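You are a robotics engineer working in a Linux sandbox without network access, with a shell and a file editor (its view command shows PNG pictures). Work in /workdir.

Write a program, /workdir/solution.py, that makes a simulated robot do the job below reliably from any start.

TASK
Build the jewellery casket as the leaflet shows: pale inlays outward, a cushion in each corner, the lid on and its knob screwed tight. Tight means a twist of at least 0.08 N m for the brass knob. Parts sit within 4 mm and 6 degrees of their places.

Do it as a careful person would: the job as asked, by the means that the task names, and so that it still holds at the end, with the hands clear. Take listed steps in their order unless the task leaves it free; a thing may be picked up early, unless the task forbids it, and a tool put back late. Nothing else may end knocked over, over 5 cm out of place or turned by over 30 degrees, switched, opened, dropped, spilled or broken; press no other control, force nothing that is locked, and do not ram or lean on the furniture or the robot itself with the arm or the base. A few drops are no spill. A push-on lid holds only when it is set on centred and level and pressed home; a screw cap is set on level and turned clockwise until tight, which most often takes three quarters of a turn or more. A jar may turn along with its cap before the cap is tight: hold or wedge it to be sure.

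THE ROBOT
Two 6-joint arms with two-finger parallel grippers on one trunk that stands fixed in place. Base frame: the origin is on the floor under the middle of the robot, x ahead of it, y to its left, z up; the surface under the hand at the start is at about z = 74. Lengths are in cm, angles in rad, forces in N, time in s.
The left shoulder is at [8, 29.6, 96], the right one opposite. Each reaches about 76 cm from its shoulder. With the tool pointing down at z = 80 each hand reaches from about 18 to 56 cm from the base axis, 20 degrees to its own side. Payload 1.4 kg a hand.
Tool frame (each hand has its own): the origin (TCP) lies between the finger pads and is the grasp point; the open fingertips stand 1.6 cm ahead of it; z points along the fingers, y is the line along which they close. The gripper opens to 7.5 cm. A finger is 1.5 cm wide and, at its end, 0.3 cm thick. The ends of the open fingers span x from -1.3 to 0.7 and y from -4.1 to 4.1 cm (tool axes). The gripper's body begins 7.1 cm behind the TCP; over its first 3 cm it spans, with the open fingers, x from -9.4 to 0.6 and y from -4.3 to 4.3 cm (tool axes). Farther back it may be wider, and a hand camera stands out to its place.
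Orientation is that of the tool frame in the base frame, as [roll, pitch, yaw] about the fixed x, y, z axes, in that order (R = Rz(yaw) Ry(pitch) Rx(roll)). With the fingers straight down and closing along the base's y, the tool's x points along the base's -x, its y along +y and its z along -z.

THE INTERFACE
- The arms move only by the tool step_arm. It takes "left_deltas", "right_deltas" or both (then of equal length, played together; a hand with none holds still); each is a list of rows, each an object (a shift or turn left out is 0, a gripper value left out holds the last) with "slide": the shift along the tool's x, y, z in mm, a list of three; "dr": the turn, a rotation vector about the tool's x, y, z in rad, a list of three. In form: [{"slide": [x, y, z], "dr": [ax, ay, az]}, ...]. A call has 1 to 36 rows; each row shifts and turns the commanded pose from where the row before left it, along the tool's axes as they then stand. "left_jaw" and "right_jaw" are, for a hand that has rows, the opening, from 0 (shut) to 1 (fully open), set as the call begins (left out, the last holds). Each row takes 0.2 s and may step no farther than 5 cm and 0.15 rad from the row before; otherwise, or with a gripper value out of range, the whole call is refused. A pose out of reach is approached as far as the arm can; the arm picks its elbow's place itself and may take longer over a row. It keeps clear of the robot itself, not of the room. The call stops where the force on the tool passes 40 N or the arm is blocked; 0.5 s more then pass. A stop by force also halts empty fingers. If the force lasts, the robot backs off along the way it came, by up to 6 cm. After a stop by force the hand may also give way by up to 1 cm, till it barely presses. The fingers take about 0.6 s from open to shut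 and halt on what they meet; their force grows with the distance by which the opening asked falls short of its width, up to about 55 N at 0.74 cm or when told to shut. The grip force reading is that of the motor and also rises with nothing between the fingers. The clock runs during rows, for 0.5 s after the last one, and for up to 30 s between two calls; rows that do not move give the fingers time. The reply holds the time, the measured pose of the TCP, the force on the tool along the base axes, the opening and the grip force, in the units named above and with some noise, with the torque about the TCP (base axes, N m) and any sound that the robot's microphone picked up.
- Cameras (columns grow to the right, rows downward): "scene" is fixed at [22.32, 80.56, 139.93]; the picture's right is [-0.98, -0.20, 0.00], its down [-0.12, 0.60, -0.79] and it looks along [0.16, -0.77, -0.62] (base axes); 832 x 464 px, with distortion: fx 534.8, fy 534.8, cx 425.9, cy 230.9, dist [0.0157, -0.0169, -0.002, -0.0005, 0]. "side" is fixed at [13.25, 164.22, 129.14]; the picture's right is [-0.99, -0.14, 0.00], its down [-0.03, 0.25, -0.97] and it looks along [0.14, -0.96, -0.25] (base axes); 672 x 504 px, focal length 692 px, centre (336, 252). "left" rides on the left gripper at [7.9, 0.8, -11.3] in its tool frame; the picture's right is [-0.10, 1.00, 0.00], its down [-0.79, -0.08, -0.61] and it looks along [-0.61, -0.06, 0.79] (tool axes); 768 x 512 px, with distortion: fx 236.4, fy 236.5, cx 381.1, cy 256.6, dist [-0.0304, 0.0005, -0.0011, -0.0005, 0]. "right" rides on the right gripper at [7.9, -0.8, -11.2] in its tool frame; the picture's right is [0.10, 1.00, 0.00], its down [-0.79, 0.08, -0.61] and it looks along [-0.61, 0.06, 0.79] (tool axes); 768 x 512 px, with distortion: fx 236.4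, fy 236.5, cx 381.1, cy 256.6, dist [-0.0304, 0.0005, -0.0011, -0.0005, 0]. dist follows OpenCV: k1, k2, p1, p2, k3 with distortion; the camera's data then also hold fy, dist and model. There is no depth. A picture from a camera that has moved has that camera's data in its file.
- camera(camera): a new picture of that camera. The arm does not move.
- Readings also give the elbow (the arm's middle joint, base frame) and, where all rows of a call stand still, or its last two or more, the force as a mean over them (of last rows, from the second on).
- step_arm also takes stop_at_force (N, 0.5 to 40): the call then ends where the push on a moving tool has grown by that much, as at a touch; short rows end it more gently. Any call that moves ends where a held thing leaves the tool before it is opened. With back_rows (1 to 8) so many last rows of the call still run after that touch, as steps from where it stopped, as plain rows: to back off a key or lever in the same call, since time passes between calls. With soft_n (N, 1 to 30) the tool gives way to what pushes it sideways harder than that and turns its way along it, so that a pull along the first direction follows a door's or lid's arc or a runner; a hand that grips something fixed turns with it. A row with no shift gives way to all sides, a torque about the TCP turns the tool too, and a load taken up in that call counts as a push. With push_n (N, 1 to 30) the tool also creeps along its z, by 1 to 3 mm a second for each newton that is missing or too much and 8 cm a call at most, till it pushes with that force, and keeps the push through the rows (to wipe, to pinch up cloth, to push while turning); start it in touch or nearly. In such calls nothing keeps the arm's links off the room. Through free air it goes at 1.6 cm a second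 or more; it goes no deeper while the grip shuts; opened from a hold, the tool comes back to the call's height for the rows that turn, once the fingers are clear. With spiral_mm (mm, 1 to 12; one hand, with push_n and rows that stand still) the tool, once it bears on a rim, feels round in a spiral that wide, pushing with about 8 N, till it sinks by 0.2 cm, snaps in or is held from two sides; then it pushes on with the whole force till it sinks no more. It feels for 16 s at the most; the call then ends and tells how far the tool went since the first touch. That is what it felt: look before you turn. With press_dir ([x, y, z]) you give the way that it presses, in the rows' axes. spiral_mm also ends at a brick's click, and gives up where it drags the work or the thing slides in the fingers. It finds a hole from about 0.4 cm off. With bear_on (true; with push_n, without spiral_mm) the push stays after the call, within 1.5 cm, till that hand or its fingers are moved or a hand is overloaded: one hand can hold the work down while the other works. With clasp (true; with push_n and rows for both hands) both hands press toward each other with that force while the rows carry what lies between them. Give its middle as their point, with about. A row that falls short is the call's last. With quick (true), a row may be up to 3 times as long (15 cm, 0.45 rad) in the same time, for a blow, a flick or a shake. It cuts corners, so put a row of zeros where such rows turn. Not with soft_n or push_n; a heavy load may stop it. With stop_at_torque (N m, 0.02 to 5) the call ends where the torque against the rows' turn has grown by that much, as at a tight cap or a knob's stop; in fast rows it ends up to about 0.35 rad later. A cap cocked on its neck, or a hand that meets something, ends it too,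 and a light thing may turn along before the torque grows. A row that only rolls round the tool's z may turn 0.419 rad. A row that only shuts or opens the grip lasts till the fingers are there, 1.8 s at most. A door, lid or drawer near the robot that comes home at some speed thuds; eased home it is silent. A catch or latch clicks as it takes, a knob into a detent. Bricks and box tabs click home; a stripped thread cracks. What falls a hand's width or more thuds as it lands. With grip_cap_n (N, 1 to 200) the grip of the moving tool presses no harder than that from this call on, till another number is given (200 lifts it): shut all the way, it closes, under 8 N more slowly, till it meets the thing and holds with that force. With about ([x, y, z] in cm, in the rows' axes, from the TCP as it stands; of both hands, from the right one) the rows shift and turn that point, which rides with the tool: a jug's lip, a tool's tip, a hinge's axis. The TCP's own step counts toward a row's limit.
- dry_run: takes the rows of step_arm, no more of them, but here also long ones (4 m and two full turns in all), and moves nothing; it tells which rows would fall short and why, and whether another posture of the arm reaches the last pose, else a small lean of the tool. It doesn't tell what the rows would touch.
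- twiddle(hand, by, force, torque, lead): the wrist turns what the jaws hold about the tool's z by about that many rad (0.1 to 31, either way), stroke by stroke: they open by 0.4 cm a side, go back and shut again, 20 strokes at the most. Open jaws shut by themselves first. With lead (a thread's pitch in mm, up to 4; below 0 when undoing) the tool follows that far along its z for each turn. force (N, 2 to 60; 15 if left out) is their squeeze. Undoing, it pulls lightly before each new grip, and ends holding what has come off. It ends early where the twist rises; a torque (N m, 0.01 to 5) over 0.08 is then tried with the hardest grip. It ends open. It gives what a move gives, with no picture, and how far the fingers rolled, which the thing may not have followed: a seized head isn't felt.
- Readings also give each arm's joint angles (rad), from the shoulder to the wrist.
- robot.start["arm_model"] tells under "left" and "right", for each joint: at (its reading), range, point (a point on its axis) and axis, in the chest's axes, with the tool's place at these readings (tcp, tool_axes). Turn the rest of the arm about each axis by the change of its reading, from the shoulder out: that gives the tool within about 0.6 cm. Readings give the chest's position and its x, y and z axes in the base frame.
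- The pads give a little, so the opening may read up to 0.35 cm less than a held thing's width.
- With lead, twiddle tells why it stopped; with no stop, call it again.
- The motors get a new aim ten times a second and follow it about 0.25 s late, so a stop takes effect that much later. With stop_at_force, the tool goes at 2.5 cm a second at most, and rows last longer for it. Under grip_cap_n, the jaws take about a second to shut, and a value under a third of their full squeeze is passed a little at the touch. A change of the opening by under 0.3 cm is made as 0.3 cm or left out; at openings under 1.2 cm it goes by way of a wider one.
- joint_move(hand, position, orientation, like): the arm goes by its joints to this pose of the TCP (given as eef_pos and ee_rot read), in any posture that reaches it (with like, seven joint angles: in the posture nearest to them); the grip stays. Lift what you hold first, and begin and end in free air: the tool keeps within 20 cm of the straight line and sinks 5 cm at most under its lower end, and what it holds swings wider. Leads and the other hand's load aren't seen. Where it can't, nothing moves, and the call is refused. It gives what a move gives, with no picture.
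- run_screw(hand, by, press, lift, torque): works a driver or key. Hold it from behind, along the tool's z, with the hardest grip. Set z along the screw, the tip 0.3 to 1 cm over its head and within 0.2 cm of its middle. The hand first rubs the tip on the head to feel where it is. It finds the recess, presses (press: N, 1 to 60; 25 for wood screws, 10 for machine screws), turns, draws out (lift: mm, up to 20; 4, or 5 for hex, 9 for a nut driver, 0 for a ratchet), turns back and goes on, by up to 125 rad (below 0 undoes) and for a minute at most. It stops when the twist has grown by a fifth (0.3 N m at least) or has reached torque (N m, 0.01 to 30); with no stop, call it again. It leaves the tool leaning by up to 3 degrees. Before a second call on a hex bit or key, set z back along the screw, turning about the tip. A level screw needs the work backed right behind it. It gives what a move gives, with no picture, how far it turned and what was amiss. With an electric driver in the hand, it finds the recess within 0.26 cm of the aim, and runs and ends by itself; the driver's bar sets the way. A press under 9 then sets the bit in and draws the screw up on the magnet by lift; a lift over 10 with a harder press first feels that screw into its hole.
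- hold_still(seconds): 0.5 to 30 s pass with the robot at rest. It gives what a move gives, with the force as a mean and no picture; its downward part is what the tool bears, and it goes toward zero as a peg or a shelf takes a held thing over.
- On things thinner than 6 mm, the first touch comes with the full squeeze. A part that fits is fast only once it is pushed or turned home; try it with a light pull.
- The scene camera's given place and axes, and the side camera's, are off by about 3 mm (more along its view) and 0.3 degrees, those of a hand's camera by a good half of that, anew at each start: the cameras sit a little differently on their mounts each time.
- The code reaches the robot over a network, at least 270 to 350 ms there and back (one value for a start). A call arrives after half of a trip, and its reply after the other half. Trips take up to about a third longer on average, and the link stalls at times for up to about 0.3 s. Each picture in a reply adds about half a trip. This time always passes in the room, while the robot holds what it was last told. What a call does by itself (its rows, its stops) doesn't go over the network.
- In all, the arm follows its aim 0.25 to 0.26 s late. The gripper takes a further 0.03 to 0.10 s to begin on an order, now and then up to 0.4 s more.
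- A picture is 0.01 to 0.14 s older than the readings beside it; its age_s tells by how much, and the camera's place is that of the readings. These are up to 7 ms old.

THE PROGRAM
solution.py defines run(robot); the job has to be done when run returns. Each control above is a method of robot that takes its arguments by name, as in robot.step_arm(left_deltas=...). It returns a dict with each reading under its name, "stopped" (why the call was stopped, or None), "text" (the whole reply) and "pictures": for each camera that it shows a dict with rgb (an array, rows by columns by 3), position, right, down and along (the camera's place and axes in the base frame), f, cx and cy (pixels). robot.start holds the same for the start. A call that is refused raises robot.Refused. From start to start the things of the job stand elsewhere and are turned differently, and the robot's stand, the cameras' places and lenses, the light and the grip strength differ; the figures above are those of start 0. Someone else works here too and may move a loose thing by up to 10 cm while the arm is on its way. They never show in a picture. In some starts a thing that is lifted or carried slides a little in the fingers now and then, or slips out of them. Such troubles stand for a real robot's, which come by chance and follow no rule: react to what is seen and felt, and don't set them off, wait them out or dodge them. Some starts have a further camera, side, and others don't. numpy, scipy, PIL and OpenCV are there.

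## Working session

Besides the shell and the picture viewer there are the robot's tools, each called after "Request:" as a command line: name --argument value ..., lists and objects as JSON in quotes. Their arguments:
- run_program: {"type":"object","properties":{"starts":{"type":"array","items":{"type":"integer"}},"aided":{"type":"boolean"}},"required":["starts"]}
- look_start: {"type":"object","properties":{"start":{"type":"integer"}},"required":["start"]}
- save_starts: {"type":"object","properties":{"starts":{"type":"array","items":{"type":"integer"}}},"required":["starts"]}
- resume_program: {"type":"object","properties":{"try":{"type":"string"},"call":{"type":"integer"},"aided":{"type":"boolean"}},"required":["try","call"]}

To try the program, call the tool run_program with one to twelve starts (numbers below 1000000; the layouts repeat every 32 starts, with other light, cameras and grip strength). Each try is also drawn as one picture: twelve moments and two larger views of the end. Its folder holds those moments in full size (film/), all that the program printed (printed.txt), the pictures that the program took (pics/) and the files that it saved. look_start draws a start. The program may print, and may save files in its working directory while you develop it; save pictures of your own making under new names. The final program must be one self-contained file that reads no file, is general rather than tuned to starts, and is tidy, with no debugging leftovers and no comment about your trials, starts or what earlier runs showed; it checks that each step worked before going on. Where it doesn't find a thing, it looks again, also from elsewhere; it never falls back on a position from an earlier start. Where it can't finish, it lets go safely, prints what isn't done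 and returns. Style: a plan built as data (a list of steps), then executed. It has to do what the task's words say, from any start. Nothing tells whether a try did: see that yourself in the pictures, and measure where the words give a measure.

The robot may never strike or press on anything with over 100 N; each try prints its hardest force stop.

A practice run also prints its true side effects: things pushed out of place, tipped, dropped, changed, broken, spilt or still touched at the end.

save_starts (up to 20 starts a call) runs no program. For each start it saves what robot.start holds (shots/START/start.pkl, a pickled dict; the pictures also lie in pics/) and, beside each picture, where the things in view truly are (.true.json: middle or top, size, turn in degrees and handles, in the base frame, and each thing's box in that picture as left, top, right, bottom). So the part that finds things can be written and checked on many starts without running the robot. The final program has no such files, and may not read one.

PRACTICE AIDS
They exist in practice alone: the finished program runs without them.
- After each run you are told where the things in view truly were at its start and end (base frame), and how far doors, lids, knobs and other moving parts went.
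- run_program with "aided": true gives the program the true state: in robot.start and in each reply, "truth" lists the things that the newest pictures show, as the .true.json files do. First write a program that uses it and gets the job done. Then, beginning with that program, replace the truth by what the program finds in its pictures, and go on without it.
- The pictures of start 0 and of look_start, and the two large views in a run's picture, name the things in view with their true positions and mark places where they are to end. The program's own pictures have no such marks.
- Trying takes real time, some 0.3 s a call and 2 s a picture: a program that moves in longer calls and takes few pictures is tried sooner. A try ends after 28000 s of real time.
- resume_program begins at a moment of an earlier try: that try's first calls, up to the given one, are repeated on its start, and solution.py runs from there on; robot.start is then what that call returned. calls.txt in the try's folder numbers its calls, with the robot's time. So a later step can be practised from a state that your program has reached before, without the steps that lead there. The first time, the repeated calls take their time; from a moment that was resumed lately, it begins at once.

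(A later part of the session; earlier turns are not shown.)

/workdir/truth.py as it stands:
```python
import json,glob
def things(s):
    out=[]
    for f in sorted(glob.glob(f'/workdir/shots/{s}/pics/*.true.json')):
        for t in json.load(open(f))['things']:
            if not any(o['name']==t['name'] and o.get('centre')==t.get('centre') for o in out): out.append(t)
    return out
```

```bash
cd /workdir; cat src/arm.py src/solid.py; cat dev/data.py dev/ed.py dev/nt.sh dev/shw.py dev/show.py
```

```text
from contextlib import suppress
from geom import *

# ---------------------------------------------------------------- the arms

# How far each joint's command leads its reading while it turns up, and while it turns down (rad).
LEAD_UP = np.array([0.008, 0.023, 0.0135, 0.0115, 0.0115, 0.014])
LEAD_DOWN = np.array([-0.008, -0.031, -0.018, -0.012, -0.011, -0.014])
STIFFNESS = np.array([8000, 8000, 8000, 1000, 1000, 1000])
BACKLASH = np.array([0.0033, 0.001, 0.001, 0.001, 0.003, 0.0015])
PLAY = BACKLASH * (1, 0, 0, 0, 1, 1)
# The joints that are nudged; a jolt of the command turns each by a share of what it has beyond its bite.
LIGHT = np.array([0, 3, 4, 5])
BITE, JOLT_SHARE = np.array([0.018, 0.018, 0.021, 0.015]), np.array([0.48, 0.42, 0.36, 0.42])


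class Chain:
    """Closed-form kinematics of one arm: swing, shoulder, elbow, wrist pitch, wrist lean and roll."""

    def __init__(self, model, chest):
        points, axes = np.array(model['point']) + chest, np.array(model['axis'])
        tool = frame(np.array(model['tcp']) + chest, np.array(model['tool_axes']).T)
        wrist = points[5] + axes[5] * ((points[6] - points[5]) @ axes[5])
        self.base = np.r_[points[0, :2], points[1, 2]]
        self.offset = np.linalg.norm((points[1] - points[0])[:2])
        self.links = np.linalg.norm(np.diff([points[1], points[3], points[4], wrist], axis=0), axis=1)
        self.wrist = apply(inv(tool), wrist)
        self.q0, self.at = self.inverse(tool), np.delete(model['at'], 2)
        self.sign = np.sign((self.joints(self.q0)[1] * np.delete(axes, 2, 0)).sum(1))
        span = np.delete(model['range'], 2, 0) - self.at[:, None]
        self.limits = np.sort(self.q0[:, None] + self.sign[:, None] * span, 1)

    def joints(self, q):
        """A point on each joint's axis, those axes, and the tool's pose."""
        swing, pitch = rz(q[0]), np.cumsum(q[1:4])
        steps = np.stack([self.links * np.sin(pitch), np.zeros(3), self.links * np.cos(pitch)], 1)
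        points = self.base + np.cumsum(np.vstack([self.offset * X, steps]), 0) @ swing.T
        hand = swing @ ry(pitch[2] - np.pi)
        R = hand @ rx(q[4]) @ DOWN @ rz(q[5])
        return (np.vstack([self.base, points, points[3]]), np.array([Z, *[swing[:, 1]] * 3, hand[:, 0], R[:, 2]]),
                frame(points[3] - R @ self.wrist, R))

    def forward(self, q):
        return self.joints(q)[2]

    def jacobian(self, q, point=(0, 0, 0)):
        points, axes, T = self.joints(q)
        return np.hstack([np.cross(axes, apply(T, point) - points), axes]).T

    def inverse(self, T):
        """Joints for a pose; beyond reach the elbow's angle comes out negative."""
        wrist = apply(T, self.wrist) - self.base
        swing = np.arctan2(wrist[1], wrist[0])
        M = rz(-swing) @ T[:3, :3]
        pitch, lean = np.arctan2(M[0, 2], M[2, 2]) % (2 * np.pi), np.arcsin(np.clip(M[1, 2], -1, 1))
        upper, fore, last = self.links
        out = np.hypot(*wrist[:2]) - self.offset - last * np.sin(pitch)
        up = wrist[2] - last * np.cos(pitch)
        bend = (out * out + up * up - upper ** 2 - fore ** 2) / (2 * upper * fore)
        elbow = np.arccos(max(bend, -1)) if bend <= 1 else -np.sqrt(2 * (bend - 1))
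        shoulder = np.arctan2(out, up) - np.arctan2(fore * np.sin(elbow), upper + fore * np.cos(elbow))
        roll = heading((ry(pitch - np.pi) @ rx(lean) @ DOWN).T @ M)
        return np.array([swing, shoulder, elbow, pitch - shoulder - elbow, lean, roll])


class Calibration:
    """Learns from the hand's camera where the tool truly is for given joint readings."""

    # Joint offsets, tool shift, stand shift, backlash, sag, stand tilt, joint gains.
    SIGMA = np.repeat([0.05, 1.0, 0.7, 0.001, 0.01, 0.005, 0.01], [6, 3, 3, 6, 5, 2, 6])
    WEIGHT = np.repeat([12., 250.], 3)
    TYPICAL = np.array([0, 0.8, 1.3, 1.0, 0, 0])

    def __init__(self, chain):
        self.chain, self.theta = chain, np.zeros(len(self.SIGMA))
        self.sights, self.latest = [], None

    def features(self, q, slack):
        J, T, pitch = self.chain.jacobian(q), self.chain.forward(q), np.sin(np.cumsum(q[1:4]))
        ahead, aside, _ = T[:3, 2] @ rz(q[0])
        sag = J[:, [1, 1, 2, 3, 4]] * (pitch[0], pitch[1], pitch[1], 0.3 * pitch[2] + 0.7 * ahead, aside)
        T = twisted(T, -J @ (slack * PLAY))
        return T, np.hstack([J, np.vstack([T[:3, :3], np.zeros((3, 3))]), np.eye(6)[:, :3], J * slack, sag,
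                             np.eye(6)[:, 3:5], J * (q - self.TYPICAL)]) * self.SIGMA

    def tool(self, q, slack):
        T, F = self.features(q, slack)
        error = F @ self.theta
        if self.latest is not None:
            where, rest = self.latest
            distance, angle = apart(where, T)
            error = error + rest * np.exp(-(distance / 12) ** 2 - (angle / 0.5) ** 2)
        return twisted(T, error)

    def learn(self, q, slack, true):
        T, F = self.features(q, slack)
        error = twist(T, true)
        self.sights = [s for s in self.sights if (np.array(apart(s[0], T)) > (1.0, 0.1)).any()]
        self.sights.append((T, F * self.WEIGHT[:, None], error * self.WEIGHT))
        A, y = np.vstack([s[1] for s in self.sights]), np.concatenate([s[2] for s in self.sights])
        self.theta = np.linalg.solve(A.T @ A + np.eye(A.shape[1]), A.T @ y)
        self.latest = T, error - F @ self.theta


class Arm:
    """One arm: keeps track of its command and moves the tool by its true pose."""

    def __init__(self, robot, side):
        self.robot, self.side = robot, side
        self.chain = Chain(robot.start['arm_model'][side], np.array(robot.start['chest position']))
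        self.calibration = Calibration(self.chain)
        self.q, self.slack, self.load = self.chain.q0, np.zeros(6), np.zeros(3)
        self.take(robot.start)
        self.command, self.aim, self.astray = self.q, self.chain.forward(self.q), False

    def take(self, reply):
        """Reads a reply: the position is steady, the angles are not, so the two are blended."""
        side, self.reply = self.side, reply
        self.read = frame(reply[side + '_eef_pos'], Rotation.from_euler('xyz', reply[side + '_ee_rot']).as_matrix())
        chain = self.chain
        q = chain.q0 + chain.sign * (np.delete(reply[side + '_joint angles'], 2) - chain.at)
        weight = np.repeat([1 / 0.006, 1 / 0.001], 3)
        A = np.vstack([chain.jacobian(q) * weight[:, None], np.eye(6) / 0.001])
        miss = np.r_[twist(chain.forward(q), self.read) * weight, np.zeros(6)]
        self.turn_to(q + np.linalg.lstsq(A, miss, rcond=None)[0])
        self.gap, self.squeeze = reply[side + '_finger_gap'], reply[side + '_finger_force']
        self.force = np.array(reply[side + '_contact_force'])

    def turn_to(self, q):
        self.q, self.slack = q, np.clip(self.slack + (q - self.q) / BACKLASH, -1, 1)

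    @property
    def tool(self):
        return self.calibration.tool(self.q, self.slack)

    def joints_for(self, T, slack=None, rounds=4):
        """The joint readings at which the tool truly is at T."""
        slack, q = self.slack if slack is None else slack, self.chain.inverse(T)
        for _ in range(rounds):
            q = self.chain.inverse(self.chain.forward(q) @ inv(self.calibration.tool(q, slack)) @ T)
        return q

    def effort(self, q, point, force):
        """How far the command must be ahead for a point of the tool to push with that force."""
        return force @ self.chain.jacobian(q, point)[:3] / STIFFNESS

    def lead(self, q, way):
        """How far the command must be ahead for each joint to turn that way; way 0 is at ease."""
        load = np.ones(6)
        load[1] = np.hypot(*(apply(self.chain.forward(q), self.chain.wrist) - self.chain.base)[:2]) / 45
        friction = load * ((LEAD_UP + LEAD_DOWN) + (LEAD_UP - LEAD_DOWN) * np.clip(way, -1, 1)) / 2
        return friction + self.effort(q, (0, 0, 1.2), self.load)

    def rows(self, commands, step=4.8, turn=0.145):
        """The rows that take the tool's command through joint commands, and the pose where they leave it.

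        The controller rounds each row, so the next one makes up for that.
        """
        rows, last = [], self.aim
        for q in commands:
            for T in between(last, self.chain.forward(q), step, turn):
                x = twist(np.eye(4), inv(last) @ T)
                x = np.r_[x[:3].round(2), x[3:].round(3)] * (np.abs(x).max() > 0.006 or np.abs(x[3:]).max() > 0.0006)
                rows.append({'slide': (10 * x[:3]).tolist(), 'dr': x[3:].tolist()})
                last = moved(last, x)
        return rows, last

    def permits(self, commands):
        """Whether the controller would play these commands in full."""
        rows, _ = self.rows(commands[::-1 - len(commands) // 36][::-1], 400, 7)
        return 'fall short' not in self.robot.dry_run(**{self.side + '_deltas': rows})['text']

    def send(self, commands, jaw=None, **options):
        """Plays joint commands; tells why they were cut short, if they were."""
        rows, aim = self.rows(commands)
        if jaw is not None:
            options[self.side + '_jaw'] = float(np.clip(jaw / 7.5, 0, 1))
        for i in range(0, len(rows), 36):
            self.take(self.robot.step_arm(**{self.side + '_deltas': rows[i:i + 36]}, **options))
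            if self.reply['stopped'] or 'out of reach' in self.reply['text']:
                self.command, self.aim, self.astray = self.q, self.chain.forward(self.q), True
                return self.reply['stopped'] or 'out of reach'
        self.command, self.aim = commands[-1], aim
        return None

    def rebase(self):
        """Makes the command known again, which a stop or many rows leave in doubt; to be done in free air."""
        q = self.q + self.lead(self.q, 0)
        T = self.chain.forward(q)
        with suppress(self.robot.Refused):
            self.take(self.robot.joint_move(hand=self.side, position=T[:3, 3].tolist(), like=self.reply[self.side + '_joint angles'],
                                            orientation=Rotation.from_matrix(T[:3, :3]).as_euler('xyz').tolist()))
            note('rebase', (self.q + self.lead(self.q, 0) - q) * 1e3)  # dev
            self.command, self.aim, self.astray = q, T, False
from geom import *

# ---------------------------------------------------------------- solids made of boxes

AIR, TABLE, BEECH, FELT, WALNUT, VELVET, MAPLE, BRASS, PAPER, STEEL, UNKNOWN = range(11)
COLOURS = np.array([(1, 1, 1), (215, 185, 125), (215, 170, 105), (75, 110, 75), (115, 72, 42),
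                    (145, 45, 52), (220, 190, 125), (190, 150, 50), (215, 200, 180), (70, 70, 72),
                    (190, 170, 150)], float)


def box(x, y, z, material=AIR):
    """Each extent is a half width about zero or a pair of bounds."""
    spans = np.array([(-a, a) if np.isscalar(a) else sorted(a) for a in (x, y, z)], float)
    return spans[:, 0], spans[:, 1], material


def cut(solid, *voids):
    """The boxes that are left of a box once the voids are taken out of it."""
    boxes = [solid]
    for void_lo, void_hi, _ in voids:
        left = []
        for lo, hi, material in boxes:
            if (np.minimum(hi, void_hi) - np.maximum(lo, void_lo) <= 1e-6).any():
                left.append((lo, hi, material))
                continue
            for a in (2, 0, 1):
                axis = np.arange(3) == a
                if void_lo[a] > lo[a] + 1e-6:
                    left.append((lo, np.where(axis, void_lo, hi), material))
                    lo = np.where(axis, void_lo, lo)
                if void_hi[a] < hi[a] - 1e-6:
                    left.append((np.where(axis, void_hi, lo), hi, material))
                    hi = np.where(axis, void_hi, hi)
        boxes = left
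    return boxes


def turned(profile, squareness=2.):
    """Points on rings (radius, height) about z; they are circles, or rounded squares if squarer."""
    way = np.stack([f(np.arange(40) * np.pi / 20) for f in (np.cos, np.sin)], 1)
    way /= np.linalg.norm(way, squareness, axis=1)[:, None]
    return np.vstack([np.c_[radius * way, np.full(40, z)] for radius, z in profile])


class Shape:
    """A union of boxes, with sample points (P) and directions (D) along its edges.

    A round thing also has skins: points on its convex pieces, whose outline is what pictures show of it.
    """

    def __init__(self, boxes, spacing=0.5, skins=()):
        self.skins = skins
        self.lo, self.hi, self.mat = (np.array(column) for column in zip(*boxes))
        self.bounds, self.volume = np.array([self.lo.min(0), self.hi.max(0)]), (self.hi - self.lo).prod(1).sum()
        points, axes = [], []
        for lo, size in zip(self.lo, self.hi - self.lo):
            for a in np.flatnonzero((size > 0.12) & (size < 100)):
                n = int(max(1, round(min(size[a] / spacing, 1.7 * (size[a] / spacing) ** 0.75))))
                points.append(lo + size * np.roll(grid((np.arange(n) + 0.5) / n, (0, 1), (0, 1)), a, 1))
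                axes += [a] * 4 * n
        P, A, E = np.vstack(points), np.array(axes), np.eye(3)
        around = np.sort([self.material(P + 0.02 * (u * E[(A + 1) % 3] + v * E[(A + 2) % 3]))
                          for u in (-1, 1) for v in (-1, 1)], 0)
        air = (around == AIR).sum(0)
        keep = np.flatnonzero((air == 1) | (air == 3) | ((air == 2) & (around[2] != around[3])))
        keep = keep[np.unique(np.round(2 * P[keep] / spacing + 0.13), axis=0, return_index=True)[1]]
        self.P, self.D = (np.vstack(skins), None) if skins else (P[keep], E[A[keep]])

    def material(self, P):
        inside = ((P[:, None] > self.lo) & (P[:, None] < self.hi)).all(2)
        return np.where(inside.any(1), self.mat[::-1][inside[:, ::-1].argmax(1)], AIR)

    def cast(self, origin, rays):
        """The rays that hit, with the length, material and face axis of each hit."""
        k = 1 / np.where(np.abs(rays) < 1e-9, 1e-9, rays).T
        a, b = (self.bounds - origin)[:, :, None] * k
        near = np.flatnonzero(np.minimum(a, b).max(0) < np.maximum(a, b).min(0))
        k = k[:, near]
        best, mat, axis = np.full(len(near), np.inf), np.zeros(len(near), int), np.zeros(len(near), int)
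        for lo, hi, material in zip(self.lo - origin, self.hi - origin, self.mat) if len(near) else ():
            a, b = lo[:, None] * k, hi[:, None] * k
            enter = np.minimum(a, b)
            t = enter.max(0)
            hit = np.flatnonzero((t < np.maximum(a, b).min(0)) & (t > 0) & (t < best + 1e-4))
            best[hit], mat[hit], axis[hit] = t[hit], material, enter[:, hit].argmax(0)
        ok = np.isfinite(best)
        return near[ok], best[ok], mat[ok], axis[ok]


class Body:
    """A named shape at a pose T in the base frame; a firm one may serve as a landmark."""

    def __init__(self, name, shape, T, firm=False):
        self.name, self.shape, self.T, self.firm = name, shape, T, firm
        self.seat, self.barred, self.skew, self.merit, self.margin = None, [], 0, 0, 0

    def middle(self):
        return apply(self.T, self.shape.bounds.mean(0))


def cast(bodies, origin, rays):
    """For each ray: length to the first hit, its material, the body's number and the normal."""
    n = len(rays)
    length, mat, who, normal = np.full(n, 1e4), np.full(n, UNKNOWN), np.full(n, -1), np.zeros((n, 3))
    for j, body in enumerate(bodies):
        R = body.T[:3, :3]
        local = rays @ R
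        hits = body.shape.cast((origin - body.T[:3, 3]) @ R, local)
        nearer = hits[1] < length[hits[0]]
        i, t, material, axis = (column[nearer] for column in hits)
        length[i], mat[i], who[i] = t, material, j
        normal[i] = -np.sign(local[i, axis])[:, None] * R.T[axis]
    return length, mat, who, normal
from dbg import *
from hand import *
import glob,os,sys,json
sys.path.insert(0,'/workdir')
from truth import things
STATE['quiet']=True
def load_pic(f):
    c=json.load(open(f[:-4]+'.json')); c['rgb']=cv2.imread(f)[...,::-1].copy(); return c
def load_run(d,calls=None):
    L=pickle.load(open(f'/workdir/runs/{d}/log.pkl','rb')); views=[]
    files=[f for f in sorted(glob.glob(f'/workdir/runs/{d}/pics/*.png'),key=lambda f:int(os.path.basename(f).split('_')[0]))]
    first=os.path.basename(files[0]).split('_')[0]; files=[f for f in files if os.path.basename(f).split('_')[0]!=first]
    for c,a,k in L['notes']:
        if ('pic' in k or 'shot' in k) and (calls is None or calls(c)):
            v=View(k['pic'] if 'pic' in k else load_pic(files[k['shot']-1])); v.T=k['T']; m=k['mask'] if 'pic' in k else np.frombuffer(zlib.decompress(k['mask']),np.uint8)
            v.mask=np.unpackbits(m)[:v.h*v.w].reshape(v.h,v.w)>0; v.call=c; v.what=a; v.k=k; views.append(v)
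    L['views']=views; return L
def true_base(s):
    lid=[x for x in things(s%32) if x['name']=='casket lid'][0]['centre']; return np.array([lid[0]-3.7,lid[1]+25,0])
def bgr(v): return (255*(v.rgb/255)**.7).astype(np.uint8)[...,::-1].copy()
def bench_of(L): return find_bench(View(L['start']['pictures']['scene']))
def true_loose(s,S):
    """True things expressed in the frame in which the run saw the bench (upright ones only are exact)."""
    M=S@frame(-true_base(s)); out=[]
    for t in things(s%32):
        if t['name']=='corner post': out.append(('post',M@frame(t['centre'],rz(t['yaw']*DEG)),t))
        if 'cushion' in t['name']: out.append(('cushion',M@frame(t['centre'],rz(t['yaw']*DEG)),t))
    return out
RUNS=[d for d in sorted(os.listdir('/workdir/runs')) if d[:3] in('009','010')]
def crop(v,P,cm=9,W=220,gamma=.8):
    C=apply(inv(v.T),P); c=v.project(P); s=W/(cm*v.f[0]/max(C[2],1))
    im=cv2.warpAffine(v.rgb.astype(np.float32),np.array([[s,0,W/2-s*c[0]],[0,s,W/2-s*c[1]]]),(W,W),flags=cv2.INTER_CUBIC)
    return (255*(im.clip(0,255)/255)**gamma).astype(np.uint8)[...,::-1].copy()
def load_ck(f):
    import kit, job
    class U(pickle.Unpickler):
        def persistent_load(s,n): return None if n in('robot','view') else getattr(kit,n)
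    return U(open(f,'rb')).load()
def sub(f,a,b,n=1):
    f='/workdir/src/'+f+'.py'; s=open(f).read(); assert s.count(a)>=1,(f,a); assert n==0 or s.count(a)==1,(f,a,'many'); open(f,'w').write(s.replace(a,b))
def span(f,a,b,new):
    f='/workdir/src/'+f+'.py'; s=open(f).read(); i=s.index(a); j=s.index(b,i) if b else len(s); open(f,'w').write(s[:i]+new+s[j:])
#!/bin/bash
# nt.sh run [from] [to] : notes without the routine lines
awk -v a=${2:-0} -v b=${3:-99999} '{c=$1; gsub(/[][]/,"",c)} /^\[[0-9]+\] /{n=c+0} n>=a && n<=b' /workdir/runs/$1/notes.txt | grep -E '^\[[0-9]+\] ' | grep -vE "${V:-follow|look |candidate|choose|slipped|TEXT|scene|rebase|pose$}" | sed -E 's/ +/ /g; s/\[ /[/g; s/ \]/]/g' | cut -c1-${W:-170}
"""shw.py run call[:cm] ... : like show.py, but the hand camera's picture (top) with fitted edges (below)."""
from data import *
from plan import KINDS
def shown(L,call,cm=9,W=330):
    c,a,k=[n for n in L['notes'] if n[0]==call and 'pose' in n[2]][-1]
    v=[v for v in L['views'] if v.k['shot']<=k['of_shot'] and v.what[0]=='look'][-1]; b=Body(k['name'],KINDS[k['name']].shape,k['pose']); P=b.middle()
    im=crop(v,P,cm,W,.6); C=apply(inv(v.T),P); s=W/(cm*v.f[0]/C[2]); c0=v.project(P); im2=im.copy()
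    for p in v.project(visible_edges(v,[b,Body('g',Shape([box(300,300,(0,70),TABLE)]),np.eye(4))],[b],.3)[0]): cv2.circle(im2,tuple(np.round(((p-c0)*s+W/2)*16).astype(int)),14,(255,255,0),-1,cv2.LINE_AA,4)
    cv2.putText(im,f'{call} {a[0]}',(3,14),0,.5,(255,255,255)); return im,im2
if __name__=='__main__':
    want=[[float(x) for x in a.split(':')] for a in sys.argv[2:]]; L=load_run(sys.argv[1],lambda c:any(-3<c-w[0]<=0 for w in want))
    ims=[shown(L,int(w[0]),*w[1:2]) for w in want]; out=[]
    for i in range(0,len(ims),4):
        g=ims[i:i+4]; pad=[g[0][0]*0]*(4-len(g))*(len(ims)>4); out+=[x[0] for x in g]+pad+[x[1] for x in g]+pad
    tile(out,min(4,len(ims)))
"""show.py run call[:cm] ... : crops about the body noted at these calls, with its fitted edges."""
from data import *
from plan import KINDS
def shown(L,call,cm=9,W=330,which=-1,edges=True):
    c,a,k=[n for n in L['notes'] if n[0]==call and 'pose' in n[2]][which]
    v=[v for v in L['views'] if v.k['shot']==k['of_shot']][0]; b=Body(k['name'],KINDS[k['name']].shape,k['pose']); P=b.middle()
    im=crop(v,P,cm,W,.6); C=apply(inv(v.T),P); s=W/(cm*v.f[0]/C[2]); c0=v.project(P); im2=im.copy()
    for p in v.project(visible_edges(v,[b,Body('g',Shape([box(300,300,(0,70),TABLE)]),np.eye(4))],[b],.3)[0]): cv2.circle(im2,tuple(np.round(((p-c0)*s+W/2)*16).astype(int)),14,(255,255,0),-1,cv2.LINE_AA,4)
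    cv2.putText(im,f'{call} {a[0]}',(3,14),0,.5,(255,255,255)); return im,im2
if __name__=='__main__':
    want=[[float(x) for x in a.split(':')] for a in sys.argv[2:]]; L=load_run(sys.argv[1],lambda c:any(-3<c-w[0]<=0 for w in want))
    ims=[shown(L,int(w[0]),*w[1:2]) for w in want]; out=[]
    for i in range(0,len(ims),4):
        g=ims[i:i+4]; pad=[g[0][0]*0]*(4-len(g))*(len(ims)>4); out+=[x[0] for x in g]+pad+[x[1] for x in g]+pad
    tile(out,min(4,len(ims)))
```

```bash
cd /workdir; ls runs | tail -15; cd dev; for s in 2018 2026 2037; do echo == $s; grep -n "CHECKPOINT cushion" ../runs/031_start$s/notes.txt | head -12; done; c=$(grep "CHECKPOINT cushion" ../runs/031_start2018/notes.txt | head -1 | tr -dc 0-9); ./nt.sh 031_start2018 $c | head -60
```

```text
030_start141
030_start142
030_start153
031_start2016
031_start2017
031_start2018
031_start2020
031_start2022
031_start2023
031_start2025
031_start2026
031_start2027
031_start2037
031_start2040
031_start2043
== 2018
261:[174] CHECKPOINT cushion
293:[206] CHECKPOINT cushion
325:[238] CHECKPOINT cushion
1241:[992] CHECKPOINT cushion
1277:[1021] CHECKPOINT cushion
1313:[1055] CHECKPOINT cushion
1332:[1073] CHECKPOINT cushion
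1342:[1078] CHECKPOINT cushion
1377:[1106] CHECKPOINT cushion
== 2026
253:[277] CHECKPOINT cushion
287:[310] CHECKPOINT cushion
1099:[1183] CHECKPOINT cushion
1114:[1193] CHECKPOINT cushion
1151:[1242] CHECKPOINT cushion
1187:[1281] CHECKPOINT cushion
1221:[1318] CHECKPOINT cushion
== 2037
372:[344] CHECKPOINT cushion
405:[374] CHECKPOINT cushion
1284:[1172] CHECKPOINT cushion
1321:[1203] CHECKPOINT cushion
1357:[1236] CHECKPOINT cushion
1394:[1270] CHECKPOINT cushion
[174] CHECKPOINT cushion
[174] move right [27.53 5.9 75.97] [33.04 -16.83 75.1] False 0.0 tool [0. 0. 90.22]
[179] inspect cushion True 0.408 0 59 [-1.37 -2.22 3.07 -1.24 3.1 -5.36]
[182] inspect cushion True 0.404 0 58 [0.03 0.45 -0.94 1.16 -1.89 0.39]
[185] nudged 1.1 0.4 hover -0.396
[187] jaw 0 8 -> 4.29 10.9
[193] held 40.396 74 [-0.19 -0.17 0.1 0.03 -0. 0.01] gain 1.404 [1.27 0.91 -2.45]
[197] held 39.05 71 [0.02 -0.24 0.14 0.05 -0. -0.03] gain -0.55 [-0.16 0.68 -0.97]
[199] nudged 5.5 0.1 hover 4.926
[202] jaw 6.2 200 -> 6.2 0.0
[206] left cushion 0.471 119 [1.39 1.85 0.03 -0.02 0.01 0.67] gain -1.65 [1.84 0.9 3.03 -0.65 -0.1 -0.43]
[206] CHECKPOINT cushion
[206] move right [28.6 13.1 76.18] [38.51 -9.31 75.1] False 0.0 tool [0. 20. -44.78]
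[211] inspect cushion True 0.384 0 49 [-0.86 -0.93 1.65 -3.79 1.07 2.63]
[214] inspect cushion True 0.373 0 47 [0.47 -0.53 -0.2 -1.4 0.03 0.85]
[217] nudged 3.0 0.9 hover -0.036
[219] jaw 0 8 -> 4.32 10.7
[225] held 23.65 43 [0.88 -0.19 -0.25 0.06 0.22 -0.08] gain 0.55 [0.52 -0.04 -1.26]
[229] held 26.95 49 [-0.02 -0.08 -0.16 -0. 0.14 -0.02] gain 0.0 [0.33 0.06 -1.3]
[231] nudged 5.3 0.5 hover 5.953
[234] jaw 6.2 200 -> 6.2 0.0
[238] left cushion 0.421 65 [1.01 1.18 0.01 -0.03 0.03 -0.15] gain 0.0 [0.9 1.22 3.24 -0.79 1.81 -0.55]
[238] CHECKPOINT cushion
[238] move right [28.41 -29.77 76.08] [33.58 -27.33 75.1] False 0.0 tool [0. 0. 0.22]
[243] inspect cushion True 0.417 0 63 [-1.36 -0.92 0.62 -2.35 2.33 4.33]
[246] inspect cushion True 0.424 0 67 [0.21 -0.97 -0.08 -3.01 -1.71 -1.25]
[250] nudged 2.9 1.6 0.7 hover 0.314
[252] jaw 0 8 -> 4.29 10.9
[258] held 38.605 82 [-0.67 -0.48 0.45 0.2 -0.04 0.03] gain 1.204 [0.2 0.51 -1.2]
[262] held 24.75 45 [0.09 -0.05 -0.06 0.03 -0. -0.01] gain -1.253 [1.28 0.3 -1.65]
[264] nudged 5.8 0.6 hover 3.848
[267] jaw 6.2 200 -> 6.2 0.0
[271] left cushion 0.421 65 [1.75 0.64 0.02 -0.04 0.01 -0.21] gain 0.0 [-3.08 -1.37 10.25 -0.57 0.04 1.26]
[271] CHECKPOINT mat
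[271] haul 0.366 left [-15.5 6. 77.05] [-0. 1. 0.] [-3.95 1.58 0.]
[282] jaw 0 200 -> 2.81 52.6
[283] hauled [-1.58 1.11 -0.06 -1.57 -1.97 0.19] [-1.61 0.58 0.] [10.8 -3. -2.5] 2.81
[284] hauled [-2.45 1.56 -0.05 -1.6 -2. 0.18] [-3.31 1.23 0.] [12.1 -3.8 0.1] 2.81
[285] hauled [-2.95 1.78 -0.2 -1.55 -1.91 0.17] [-5.07 1.9 0.] [14.3 -4.3 -0.5] 2.81
[286] hauled [-3.65 2.13 -0.05 -1.76 -2.2 0.15] [-6.8 2.55 0.] [16.3 -5.5 -0.1] 2.81
[287] hauled [-4.64 3.09 -0.38 -1.92 -2.45 0.15] [-8.49 3.12 0.] [17.7 -5. -2.] 2.81
[288] hauled [-6.74 4.68 -1.21 -1.35 -1.73 0.27] [-10.05 3.58 0.] [18.2 -5.8 -1.] 2.81
[289] hauled [-30.68 7.6 0.28 -0.87 1.35 3.08] [-8.78 3.83 0.] [11.7 -6. 0.] 2.81
[290] hauled [-32.36 8.67 -0.77 -2.73 -0.93 2.87] [-9.72 4.76 0.] [16.3 -9.5 -0.5] 2.81
[291] hauled [-32.54 9.22 -0.76 -2.32 -0.74 2.83] [-10.63 5.62 0.] [14.7 -11.4 -0.5] 2.81
[292] hauled [-45.55 19.43 -0.41 -0.22 1.55 1.36] [-9.85 5.15 0.] [8.8 -5.9 2.] 2.81
[294] jaw 4.4 200 -> 4.39 0.1
[299] tracked 0.916 391 [-4.32 0.11 -0. 0. 0. -0.49] S [44.97 7.69] -0.266
[326] CHECKPOINT post
[326] move left [50.62 19.97 78.22] [50.61 15.67 75.45] True 0.0 tool [0. -10. -90.27]
[331] inspect post True 0.328 0.51 53 [0.27 0.41 -0.03 -0.03 -0.02 -0.27]
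[333] inspect post True 0.357 0.551 51 [-0.01 -0.22 -0.05 -0.03 0. -0.19]
[336] nudged 1.5 0.8 hover 0.561
[338] jaw 0 200 -> 1.72 52.7
[343] held 17.35 41 [-0.39 -0.3 -0.16 0.02 -0.06 -0.12] gain 0.448 [0.17 -0.98 -1.52]
[347] held 5.706 27 [-0.01 -0.05 -0.01 -0.02 0.02 -0.01] gain 3.622 [-0.04 -0.44 -0.84]
[347] EVENT slid 5.706 27 3.622 [-0.04 -0.44 -0.84 -0.18 0.01 0.01]
[347] insert post lean 0.0 q [-0.36 0.97 0.71 1.46 -0.16 1.29]
[350] held 5.885 24 [-0.03 -0.1 -0. 0.05 -0.03 -0.03] gain 1.45 [-0.1 -0.99 -1.56]
[353] nudged 1.3 2.0 1.2 0.3 hover 5.535
```

```bash
cd /workdir; python -c "
from truth import things
for t in things(2): print(t)
" | cut -c1-260 | grep -i -E "cushion|knob" 
```

```text
{'name': 'red velvet cushion', 'centre': [28.7, 12.4, 76.3], 'size': [4.3, 4.3, 2.8], 'yaw': 50.0, 'tilt': 27, 'foot_top_z': [73.6, 78.9], 'box': [274, 81, 325, 137]}
{'name': 'red velvet cushion', 'centre': [38.4, -22.3, 76.5], 'size': [4.3, 4.3, 2.8], 'yaw': -179.0, 'tilt': 0, 'foot_top_z': [75.1, 77.9], 'box': [75, 183, 127, 217]}
{'name': 'red velvet cushion', 'centre': [28.3, -30.4, 76.1], 'size': [4.3, 4.3, 2.8], 'yaw': -177.0, 'tilt': 24, 'foot_top_z': [73.9, 78.3], 'box': [-28, 111, 30, 156]}
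{'name': 'red velvet cushion', 'centre': [27.6, 5.2, 76.0], 'size': [4.3, 4.3, 2.8], 'yaw': -112.0, 'tilt': 17, 'foot_top_z': [73.8, 78.1], 'box': [212, 77, 264, 130]}
```

```bash
cd /workdir/dev; ./nt.sh 031_start2018 992 1140 | grep -v jaw; echo; ./nt.sh 031_start2026 1183 1350 | grep -v jaw | head -50; python shw.py 031_start2018 1021:14 1055:14 1106:14 1136:14 2>&1 | tail -3
```

```text
[992] left cross divider 0.233 80 [0.27 -0.15 0.01 0. -0.01 -0.03] gain 1.315 [-1.77 0.05 2.67 -0.02 0.18 0.03]
[992] CHECKPOINT cushion
[992] move left [28. -14.54 76.5] [47.64 12.85 76.7] True 0.0 tool [0. -10. -90.27]
[997] inspect cushion True 0.425 0 68 [1.55 0.19 1.43 -0.24 -2.5 -1.07]
[1000] inspect cushion True 0.422 0 66 [-0.14 1.37 0.79 -6.2 -0.56 1.37]
[1001] nudged 0.9 hover -1.373
[1008] held 18.157 51 [0.56 -0.18 0.25 0.1 0.06 -0.12] gain 3.574 [-0.29 -1.37 -0.83]
[1012] held 4.012 48 [0.02 -0.11 0. 0.03 -0. -0.03] gain -3.999 [0.18 0.87 -1.06]
[1014] nudged 1.4 0.7 hover 7.226
[1021] left cushion 0.143 42 [-0.63 -0.07 -0. 0. -0.01 0.11] gain 2.693 [-2.49 -2.19 3.98 -0.28 0.09 -0.44]
[1021] CHECKPOINT cushion
[1021] move right [33.26 -19.55 76.53] [47.59 2.51 76.7] True 0.0 tool [-0. -20. 89.73]
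[1028] inspect cushion True 0.425 0 68 [-0.98 -0.3 1.16 -0.24 -0.42 -1.36]
[1031] inspect cushion True 0.424 0 67 [-0.78 -0.41 0.39 -0.15 2.14 -0.83]
[1034] nudged 2.1 0.9 hover 0.733
[1042] held 24.509 46 [0.19 -0.13 0.12 0.07 0.04 -0.06] gain 3.541 [1.16 -0.02 -1.36]
[1046] held 7.643 55 [-0.02 -0.04 -0.02 0. -0.01 -0.01] gain -4.798 [0.28 -0.94 -12.54]
[1048] nudged 2.8 0.4 hover 4.21
[1055] left cushion 0.332 42 [0.34 0.52 0.01 -0. 0. -0.07] gain 3.069 [-1.39 -2.76 6.18 -0.05 -0.01 -0.04]
[1055] CHECKPOINT cushion
[1055] move left [33.5 -7.14 76.5] [42.34 12.87 76.7] True 0.0 tool [0. 0. -90.27]
[1062] inspect cushion True 0.421 0 65 [0.63 0.8 2.36 3.28 -0.35 -1.12]
[1065] inspect cushion True 0.422 0 66 [-0.85 -0.6 0.38 -0.56 1.77 0.76]
[1068] nudged 3.3 2.0 0.5 hover 3.649
[1071] TROUBLE the fingers did not close on the cushion
[1073] CHECKPOINT cushion
[1073] move left [33.51 -7.18 76.77] [42.34 12.87 76.7] True 0.0 tool [0. 0. -90.27]
[1077] inspect cushion True 0.425 0 68 [-13.99 12.56 -0.27 -8.48 3.92 -0.1]
[1077] TROUBLE the cushion lies otherwise than it seemed
[1078] CHECKPOINT cushion
[1078] move left [32.21 -5.72 76.73] [42.34 12.87 76.7] True 0.0 tool [0. 0. -90.27]
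[1083] inspect cushion True 0.422 0 66 [-1.07 1.18 0.74 1.68 0.78 -0.6]
[1086] inspect cushion True 0.421 0 65 [1.38 0.93 1.44 -4.21 -8.41 -2.4]
[1087] nudged 0.3 hover -1.636
[1094] held 22.967 45 [0.35 -0.34 -0.12 0.02 0.01 -0.01] gain 2.333 [0.48 -1. -2.63]
[1098] held 5.321 40 [0.39 0.15 0.2 -0.02 0.08 0.02] gain 5.616 [-0.08 0.52 -3.19]
[1098] EVENT slid 5.321 40 5.616 [-0.08 0.52 -3.19 -0.09 0.01 0.01]
[1100] nudged 2.2 0.2 hover 6.108
[1106] left cushion 0.26 37 [1.07 -1.53 0.02 0.01 0.02 -0.05] gain -6.153 [3.07 -0.56 2.49 -0.29 0.01 -0.07]
[1106] CHECKPOINT cushion
[1106] move right [28.49 -25.17 76.5] [42.29 2.53 76.7] True 0.0 tool [0. -10. 89.73]
[1113] inspect cushion True 0.422 0 66 [-0.65 0.1 1.6 0.15 3.62 0.05]
[1116] inspect cushion True 0.425 0 68 [1.79 -1.09 0.47 4.54 -4.7 -0.85]
[1117] nudged 0.9 hover 0.084
[1124] held 41.703 76 [0.7 -0.51 0.54 0.2 0.08 -0.07] gain 0.537 [-0.07 1.16 -1.62]
[1128] held -2.525 55 [0.16 0.01 0.06 -0.01 0.05 0.01] gain 6.086 [-0.02 -0.84 -10.68]
[1128] EVENT slid -2.525 55 6.086 [-0.02 -0.84 -10.68 0.04 -0.01 0.]
[1130] nudged 1.1 0.5 hover 10.263
[1136] left cushion 0.241 46 [-1.04 -1.01 -0.01 0.01 -0.01 0.31] gain 0.035 [-0.76 -3.94 3.88 0.28 -0.41 0.41]
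[1136] CHECKPOINT lid
[1136] move right [48.55 -17.33 77.14] [44.97 7.69 81.08] True 0.0 tool [-0. -20. 29.73]

[1183] left cross divider 0.262 24 [-0.22 0.03 -0. 0. 0. -0.35] gain -0.736 [-3. 0.29 4.56 -0.17 0.06 -0.43]
[1183] CHECKPOINT cushion
[1183] move left [28.85 -21.06 76.5] [48.55 7.9 76.7] True 0.0 tool [-0. -20. -91.73]
[1188] inspect cushion True 0.41 0 67 [0.54 -1.48 2.03 -7.89 -0.81 3.47]
[1191] inspect cushion True 0.419 0 64 [-1.98 3.64 1.22 11.88 6.08 -0.54]
[1191] TROUBLE the cushion is out of reach that way
[1193] CHECKPOINT cushion
[1193] move right [35.41 -23.38 76.52] [48.55 7.9 76.7] True 0.0 tool [0. -40. 88.27]
[1200] inspect cushion True 0.367 0 64 [-1.29 1.07 2.03 -2.64 -4.03 0.88]
[1203] inspect cushion True 0.38 0 49 [-1.33 1.17 -1.14 0.96 1.15 -0.37]
[1206] nudged 2.3 1.0 hover 0.103
[1214] held 23.776 93 [0.04 -0.92 0.62 0.21 -0.04 -0.52] gain -0.416 [0.87 -0.41 -0.19]
[1218] held 28.506 69 [-0.12 -0.12 -0.01 0.02 -0.06 -0.03] gain 0.064 [-0.08 0.81 -0.21]
[1235] nudged 3.2 3.5 3.5 3.3 2.9 3.0 2.9 2.6 2.7 2.8 2.8 2.7 2.7 2.4 2.1 2.0 hover 17.305
[1242] left cushion 0.207 54 [-0.52 0.13 0. -0. -0.01 -0.04] gain 9.007 [0.87 0.57 3.39 0.22 0.23 -0.11]
[1242] CHECKPOINT cushion
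[1242] move right [28.83 -20.94 76.82] [48.24 -2.44 76.7] True 0.0 tool [-0. -20. -1.73]
[1247] inspect cushion True 0.425 0 68 [0.44 -5.73 0.41 -2.66 -4.49 -2.96]
[1250] inspect cushion True 0.405 0 67 [0.36 1.32 1.17 2.1 -4.96 2.5]
[1259] nudged 1.7 1.8 2.5 1.4 1.6 1.7 1.9 1.3 hover 0.025
[1267] held 38.532 86 [-0.3 -0.51 0.29 0.12 -0.04 -0.22] gain 2.782 [0.39 0.56 -0.66]
[1271] held 9.836 66 [-0.07 0.07 0.01 -0.01 -0.01 0.01] gain 9.681 [-0.76 -0.31 -1.79]
[1271] EVENT slid 9.836 66 9.681 [-0.76 -0.31 -1.79 -0.07 0.29 0.]
[1275] nudged 2.7 2.0 0.9 0.8 hover 5.783
[1281] left cushion 0.257 58 [0.03 1.69 -0. -0.02 0. 0.19] gain 1.047 [-2.81 2.51 8.89 -0.21 0.08 0.52]
[1281] CHECKPOINT cushion
[1281] move right [36.19 -33.4 76.51] [43.25 8.06 76.7] True 0.0 tool [-0. -30. -1.73]
[1286] inspect cushion True 0.421 0 65 [-0.66 -2.97 1.85 -4.26 6.2 -2.02]
[1289] inspect cushion True 0.421 0 65 [-1.38 -1.14 1.38 -2.16 0.53 -0.43]
[1290] nudged 0.9 hover -0.17
[1297] held 40.768 75 [-0.11 -0.4 0.21 0.08 -0.12 -0.24] gain 0.39 [0.32 0.2 -0.32]
[1301] held 30.175 55 [-0.02 -0.27 0.05 0.04 -0.01 -0.05] gain -1.025 [0.94 -0.06 -0.52]
[1311] nudged 1.9 1.9 1.6 1.6 1.6 1.8 1.1 1.3 1.2 1.1 hover 6.877
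[1318] left cushion 0.113 50 [-0.08 0.21 -0. -0. -0. -0.07] gain 15.13 [-3.31 1.64 4.14 -0.01 -0.03 -0.15]
[1318] CHECKPOINT cushion
[1318] move right [29.46 -28.27 76.5] [42.94 -2.28 76.7] True 0.0 tool [0. -10. 88.27]
[1323] inspect cushion True 0.425 0 68 [1.43 -2.13 1.54 -0.12 0.42 0.18]
[1326] inspect cushion True 0.425 0 68 [0.81 -0.3 -1.49 1.5 -2.53 1.29]
[1330] nudged 1.7 1.3 0.4 hover -1.003
[1338] held 44.55 81 [-0.42 -0.83 -0.51 0.28 -0.03 -0.29] gain -1.65 [0.39 0.57 -1.02]
[1342] held 16.819 66 [-0.12 -0.07 -0.03 0.02 -0.01 -0.03] gain -2.186 [0.02 -0.93 -5.99]
[1349] nudged 3.5 1.0 1.0 1.8 1.4 1.6 0.9 hover 7.226
```

View /workdir/v/a.png

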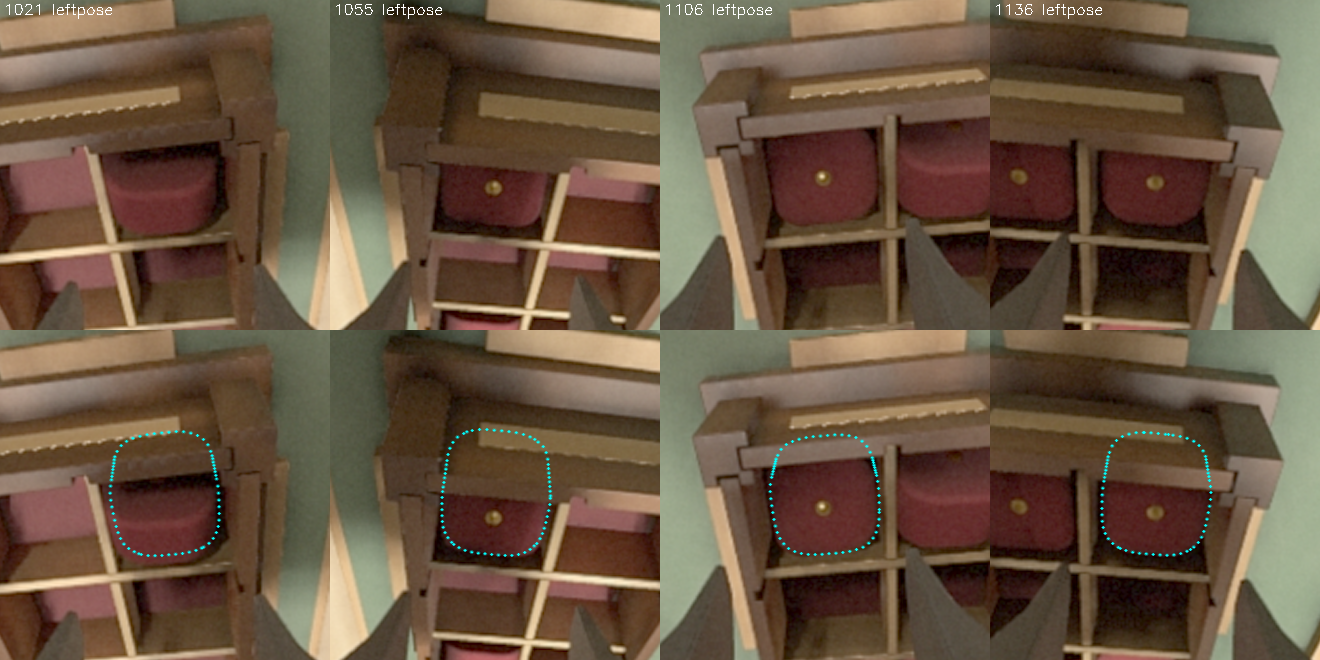

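```bash
cd /workdir/dev; ./nt.sh 031_start2018 660 770 | grep -v -E "jaw|pushed" | head -50; python shw.py 031_start2018 704:16 2>&1 | tail -3
```

```text
[661] inspect long panel True 0.27 0 55 [-0.04 -0.07 0. 0.01 0.01 0.27]
[662] nudged 0.5 hover 0.841
[669] held 4.737 54 [-0.4 -0.17 -0.03 0.01 0. -0.08] gain 9.052 [0.25 -0.34 -4.21]
[669] EVENT slid 4.737 54 9.052 [0.25 -0.34 -4.21 -0.04 0.26 -0.41]
[673] held -1.649 54 [0.73 -0.27 -0.01 0.07 0.25 -0.22] gain -10.265 [0.04 0.02 -11.41]
[673] insert long panel lean 0.0 q [-0.68 0.72 0.99 1.49 -0. 0.96]
[676] held 0.471 60 [0.09 -0.01 -0.01 -0. 0.01 -0.04] gain -0.362 [-0. 0.02 -1.81]
[676] aim post [-0.12 0.28 -0.02 0.49] -0.039
[680] nudged 2.0 0.9 1.0 0.7 0.6 hover 5.234
[682] landed wish [-0.03 0.02 -0.02] seen [-1.5 1.21 -3.03 1.3 1.13 -0.08] read [-1.85 1.49 -3.14]
[683] sink 3.451 4.519 [6.9 -6.8 3.3]
[684] sunk 0 45.403 [-0.85 1.01 45.4 -0.08 0.14 -0.25]
[688] held -1.669 58 [0.05 -0.1 -0.02 0.02 0.01 0.06] gain 0.665 [0.03 1.06 -4.23]
[688] aim post [-0.08 0.34 0.21 0.4] -0.11
[691] nudged 1.2 0.8 0.8 0.3 hover 4.606
[693] landed wish [-0.03 0.02 -0.02] seen [-1.24 0.68 -5.81 1.15 1.33 -0.05] read [-1.3 0.54 -5.83]
[694] sink 3.148 2.943 [8. -7.7 -0.8]
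[695] sink 1.543 1.531 [0.8 -0.5 3.1]
[696] sink 0.131 0.131 [-0.4 -0.1 3.2]
[697] sink -0.45 -0.39 [0.3 0.6 2.]
[698] sunk 1 -4.089 [0.32 -0.3 -4.09 0.39 0.13 -0.21]
[704] left long panel 0.075 55 [-0.07 -0.12 -0.01 -0.01 -0.01 -0.13] gain 5.728 [1.95 0.12 15.24 0.2 -0.75 0.]
[704] CHECKPOINT short panel
[704] move left [40.58 32.21 77.6] [45.01 15.69 76.7] True 0.0 tool [0. -10. -0.27]
[709] inspect short panel True 0.084 0 42 [0.29 0. -0. -0. 0.22 0.37]
[711] inspect short panel True 0.15 0 40 [-0.06 -0.05 -0. -0. 0. 0.01]
[713] nudged 1.4 0.4 hover -1.005
[720] held 19.445 47 [-0.08 -0.19 0.1 -0.15 -0.05 -0.25] gain 0.053 [-0.03 0.82 -2.13]
[724] held 23.913 58 [-0.1 -0.11 0.17 0.01 -0.04 0.02] gain -0.425 [0.39 0.06 -0.68]
[724] insert short panel lean 0.0 q [-0.36 0.68 1.05 1.3 0.06 -0.27]
[727] held 22.063 57 [-0. -0.06 0.05 0.01 -0.01 0.05] gain 0.738 [0.47 0.11 -1.38]
[727] aim post [-0.24 0.45 -0.33 0.21] -0.139
[728] nudged 0.8 0.4 hover 6.618
[730] landed wish [-0.03 0.02 -0.02] seen [-0.34 -1.51 -1.44 -1.23 0.34 -0.05] read [-0.88 -1.52 -2.]
[732] sink 3.331 4.734 [9.4 -3. 6.1]
[733] sunk 0 47.639 [-0.05 -0.08 47.64 0.15 -0.12 -0.04]
[736] nudged ^ ^ 5.7 0.4 hover 5.182
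[738] landed wish [-0.03 0.02 -0.02] seen [-0.56 -0.07 -1.84 0.96 -0.19 -0.01] read [-0.49 -0.46 -2.26]
[740] sink 3.193 4.457 [-3.8 2.1 7.8]
[741] sunk 1 44.248 [-0.07 2.34 44.25 1.12 -0.19 -0.]
[745] held 16.739 58 [0.1 -0.17 -0.01 0.02 0.12 -0.12] gain 2.658 [-0.91 0.11 -1.94]
[745] aim post [-0.59 0.35 -0.31 0.16] -0.111
[749] nudged 0.9 1.1 0.9 0.8 0.3 hover 4.837
[751] landed wish [0.1 0.09 0.01] seen [0.86 2.59 4.54 -0.47 0.12 -0.2] read [0.55 1.83 4.27]
[753] sink 2.986 4.325 [9.6 -2.4 5.]
[754] sunk 2 43.241 [-0.32 -1.25 43.24 -0.27 0.06 -0.22]
[758] held 17.505 54 [0.05 -0.12 0.01 0.03 0.09 -0.07] gain -0.418 [-0.95 0.13 -1.14]
[758] aim post [-0.6 0.22 -0.27 0.15] -0.043
[763] nudged 1.2 1.7 0.6 0.6 0.7 0.4 hover 5.482
[765] landed wish [0.1 0.09 0.01] seen [-1.08 -2.28 -6.63 -1.79 0.76 0.07] read [-0.78 -2.08 -5.95]
```

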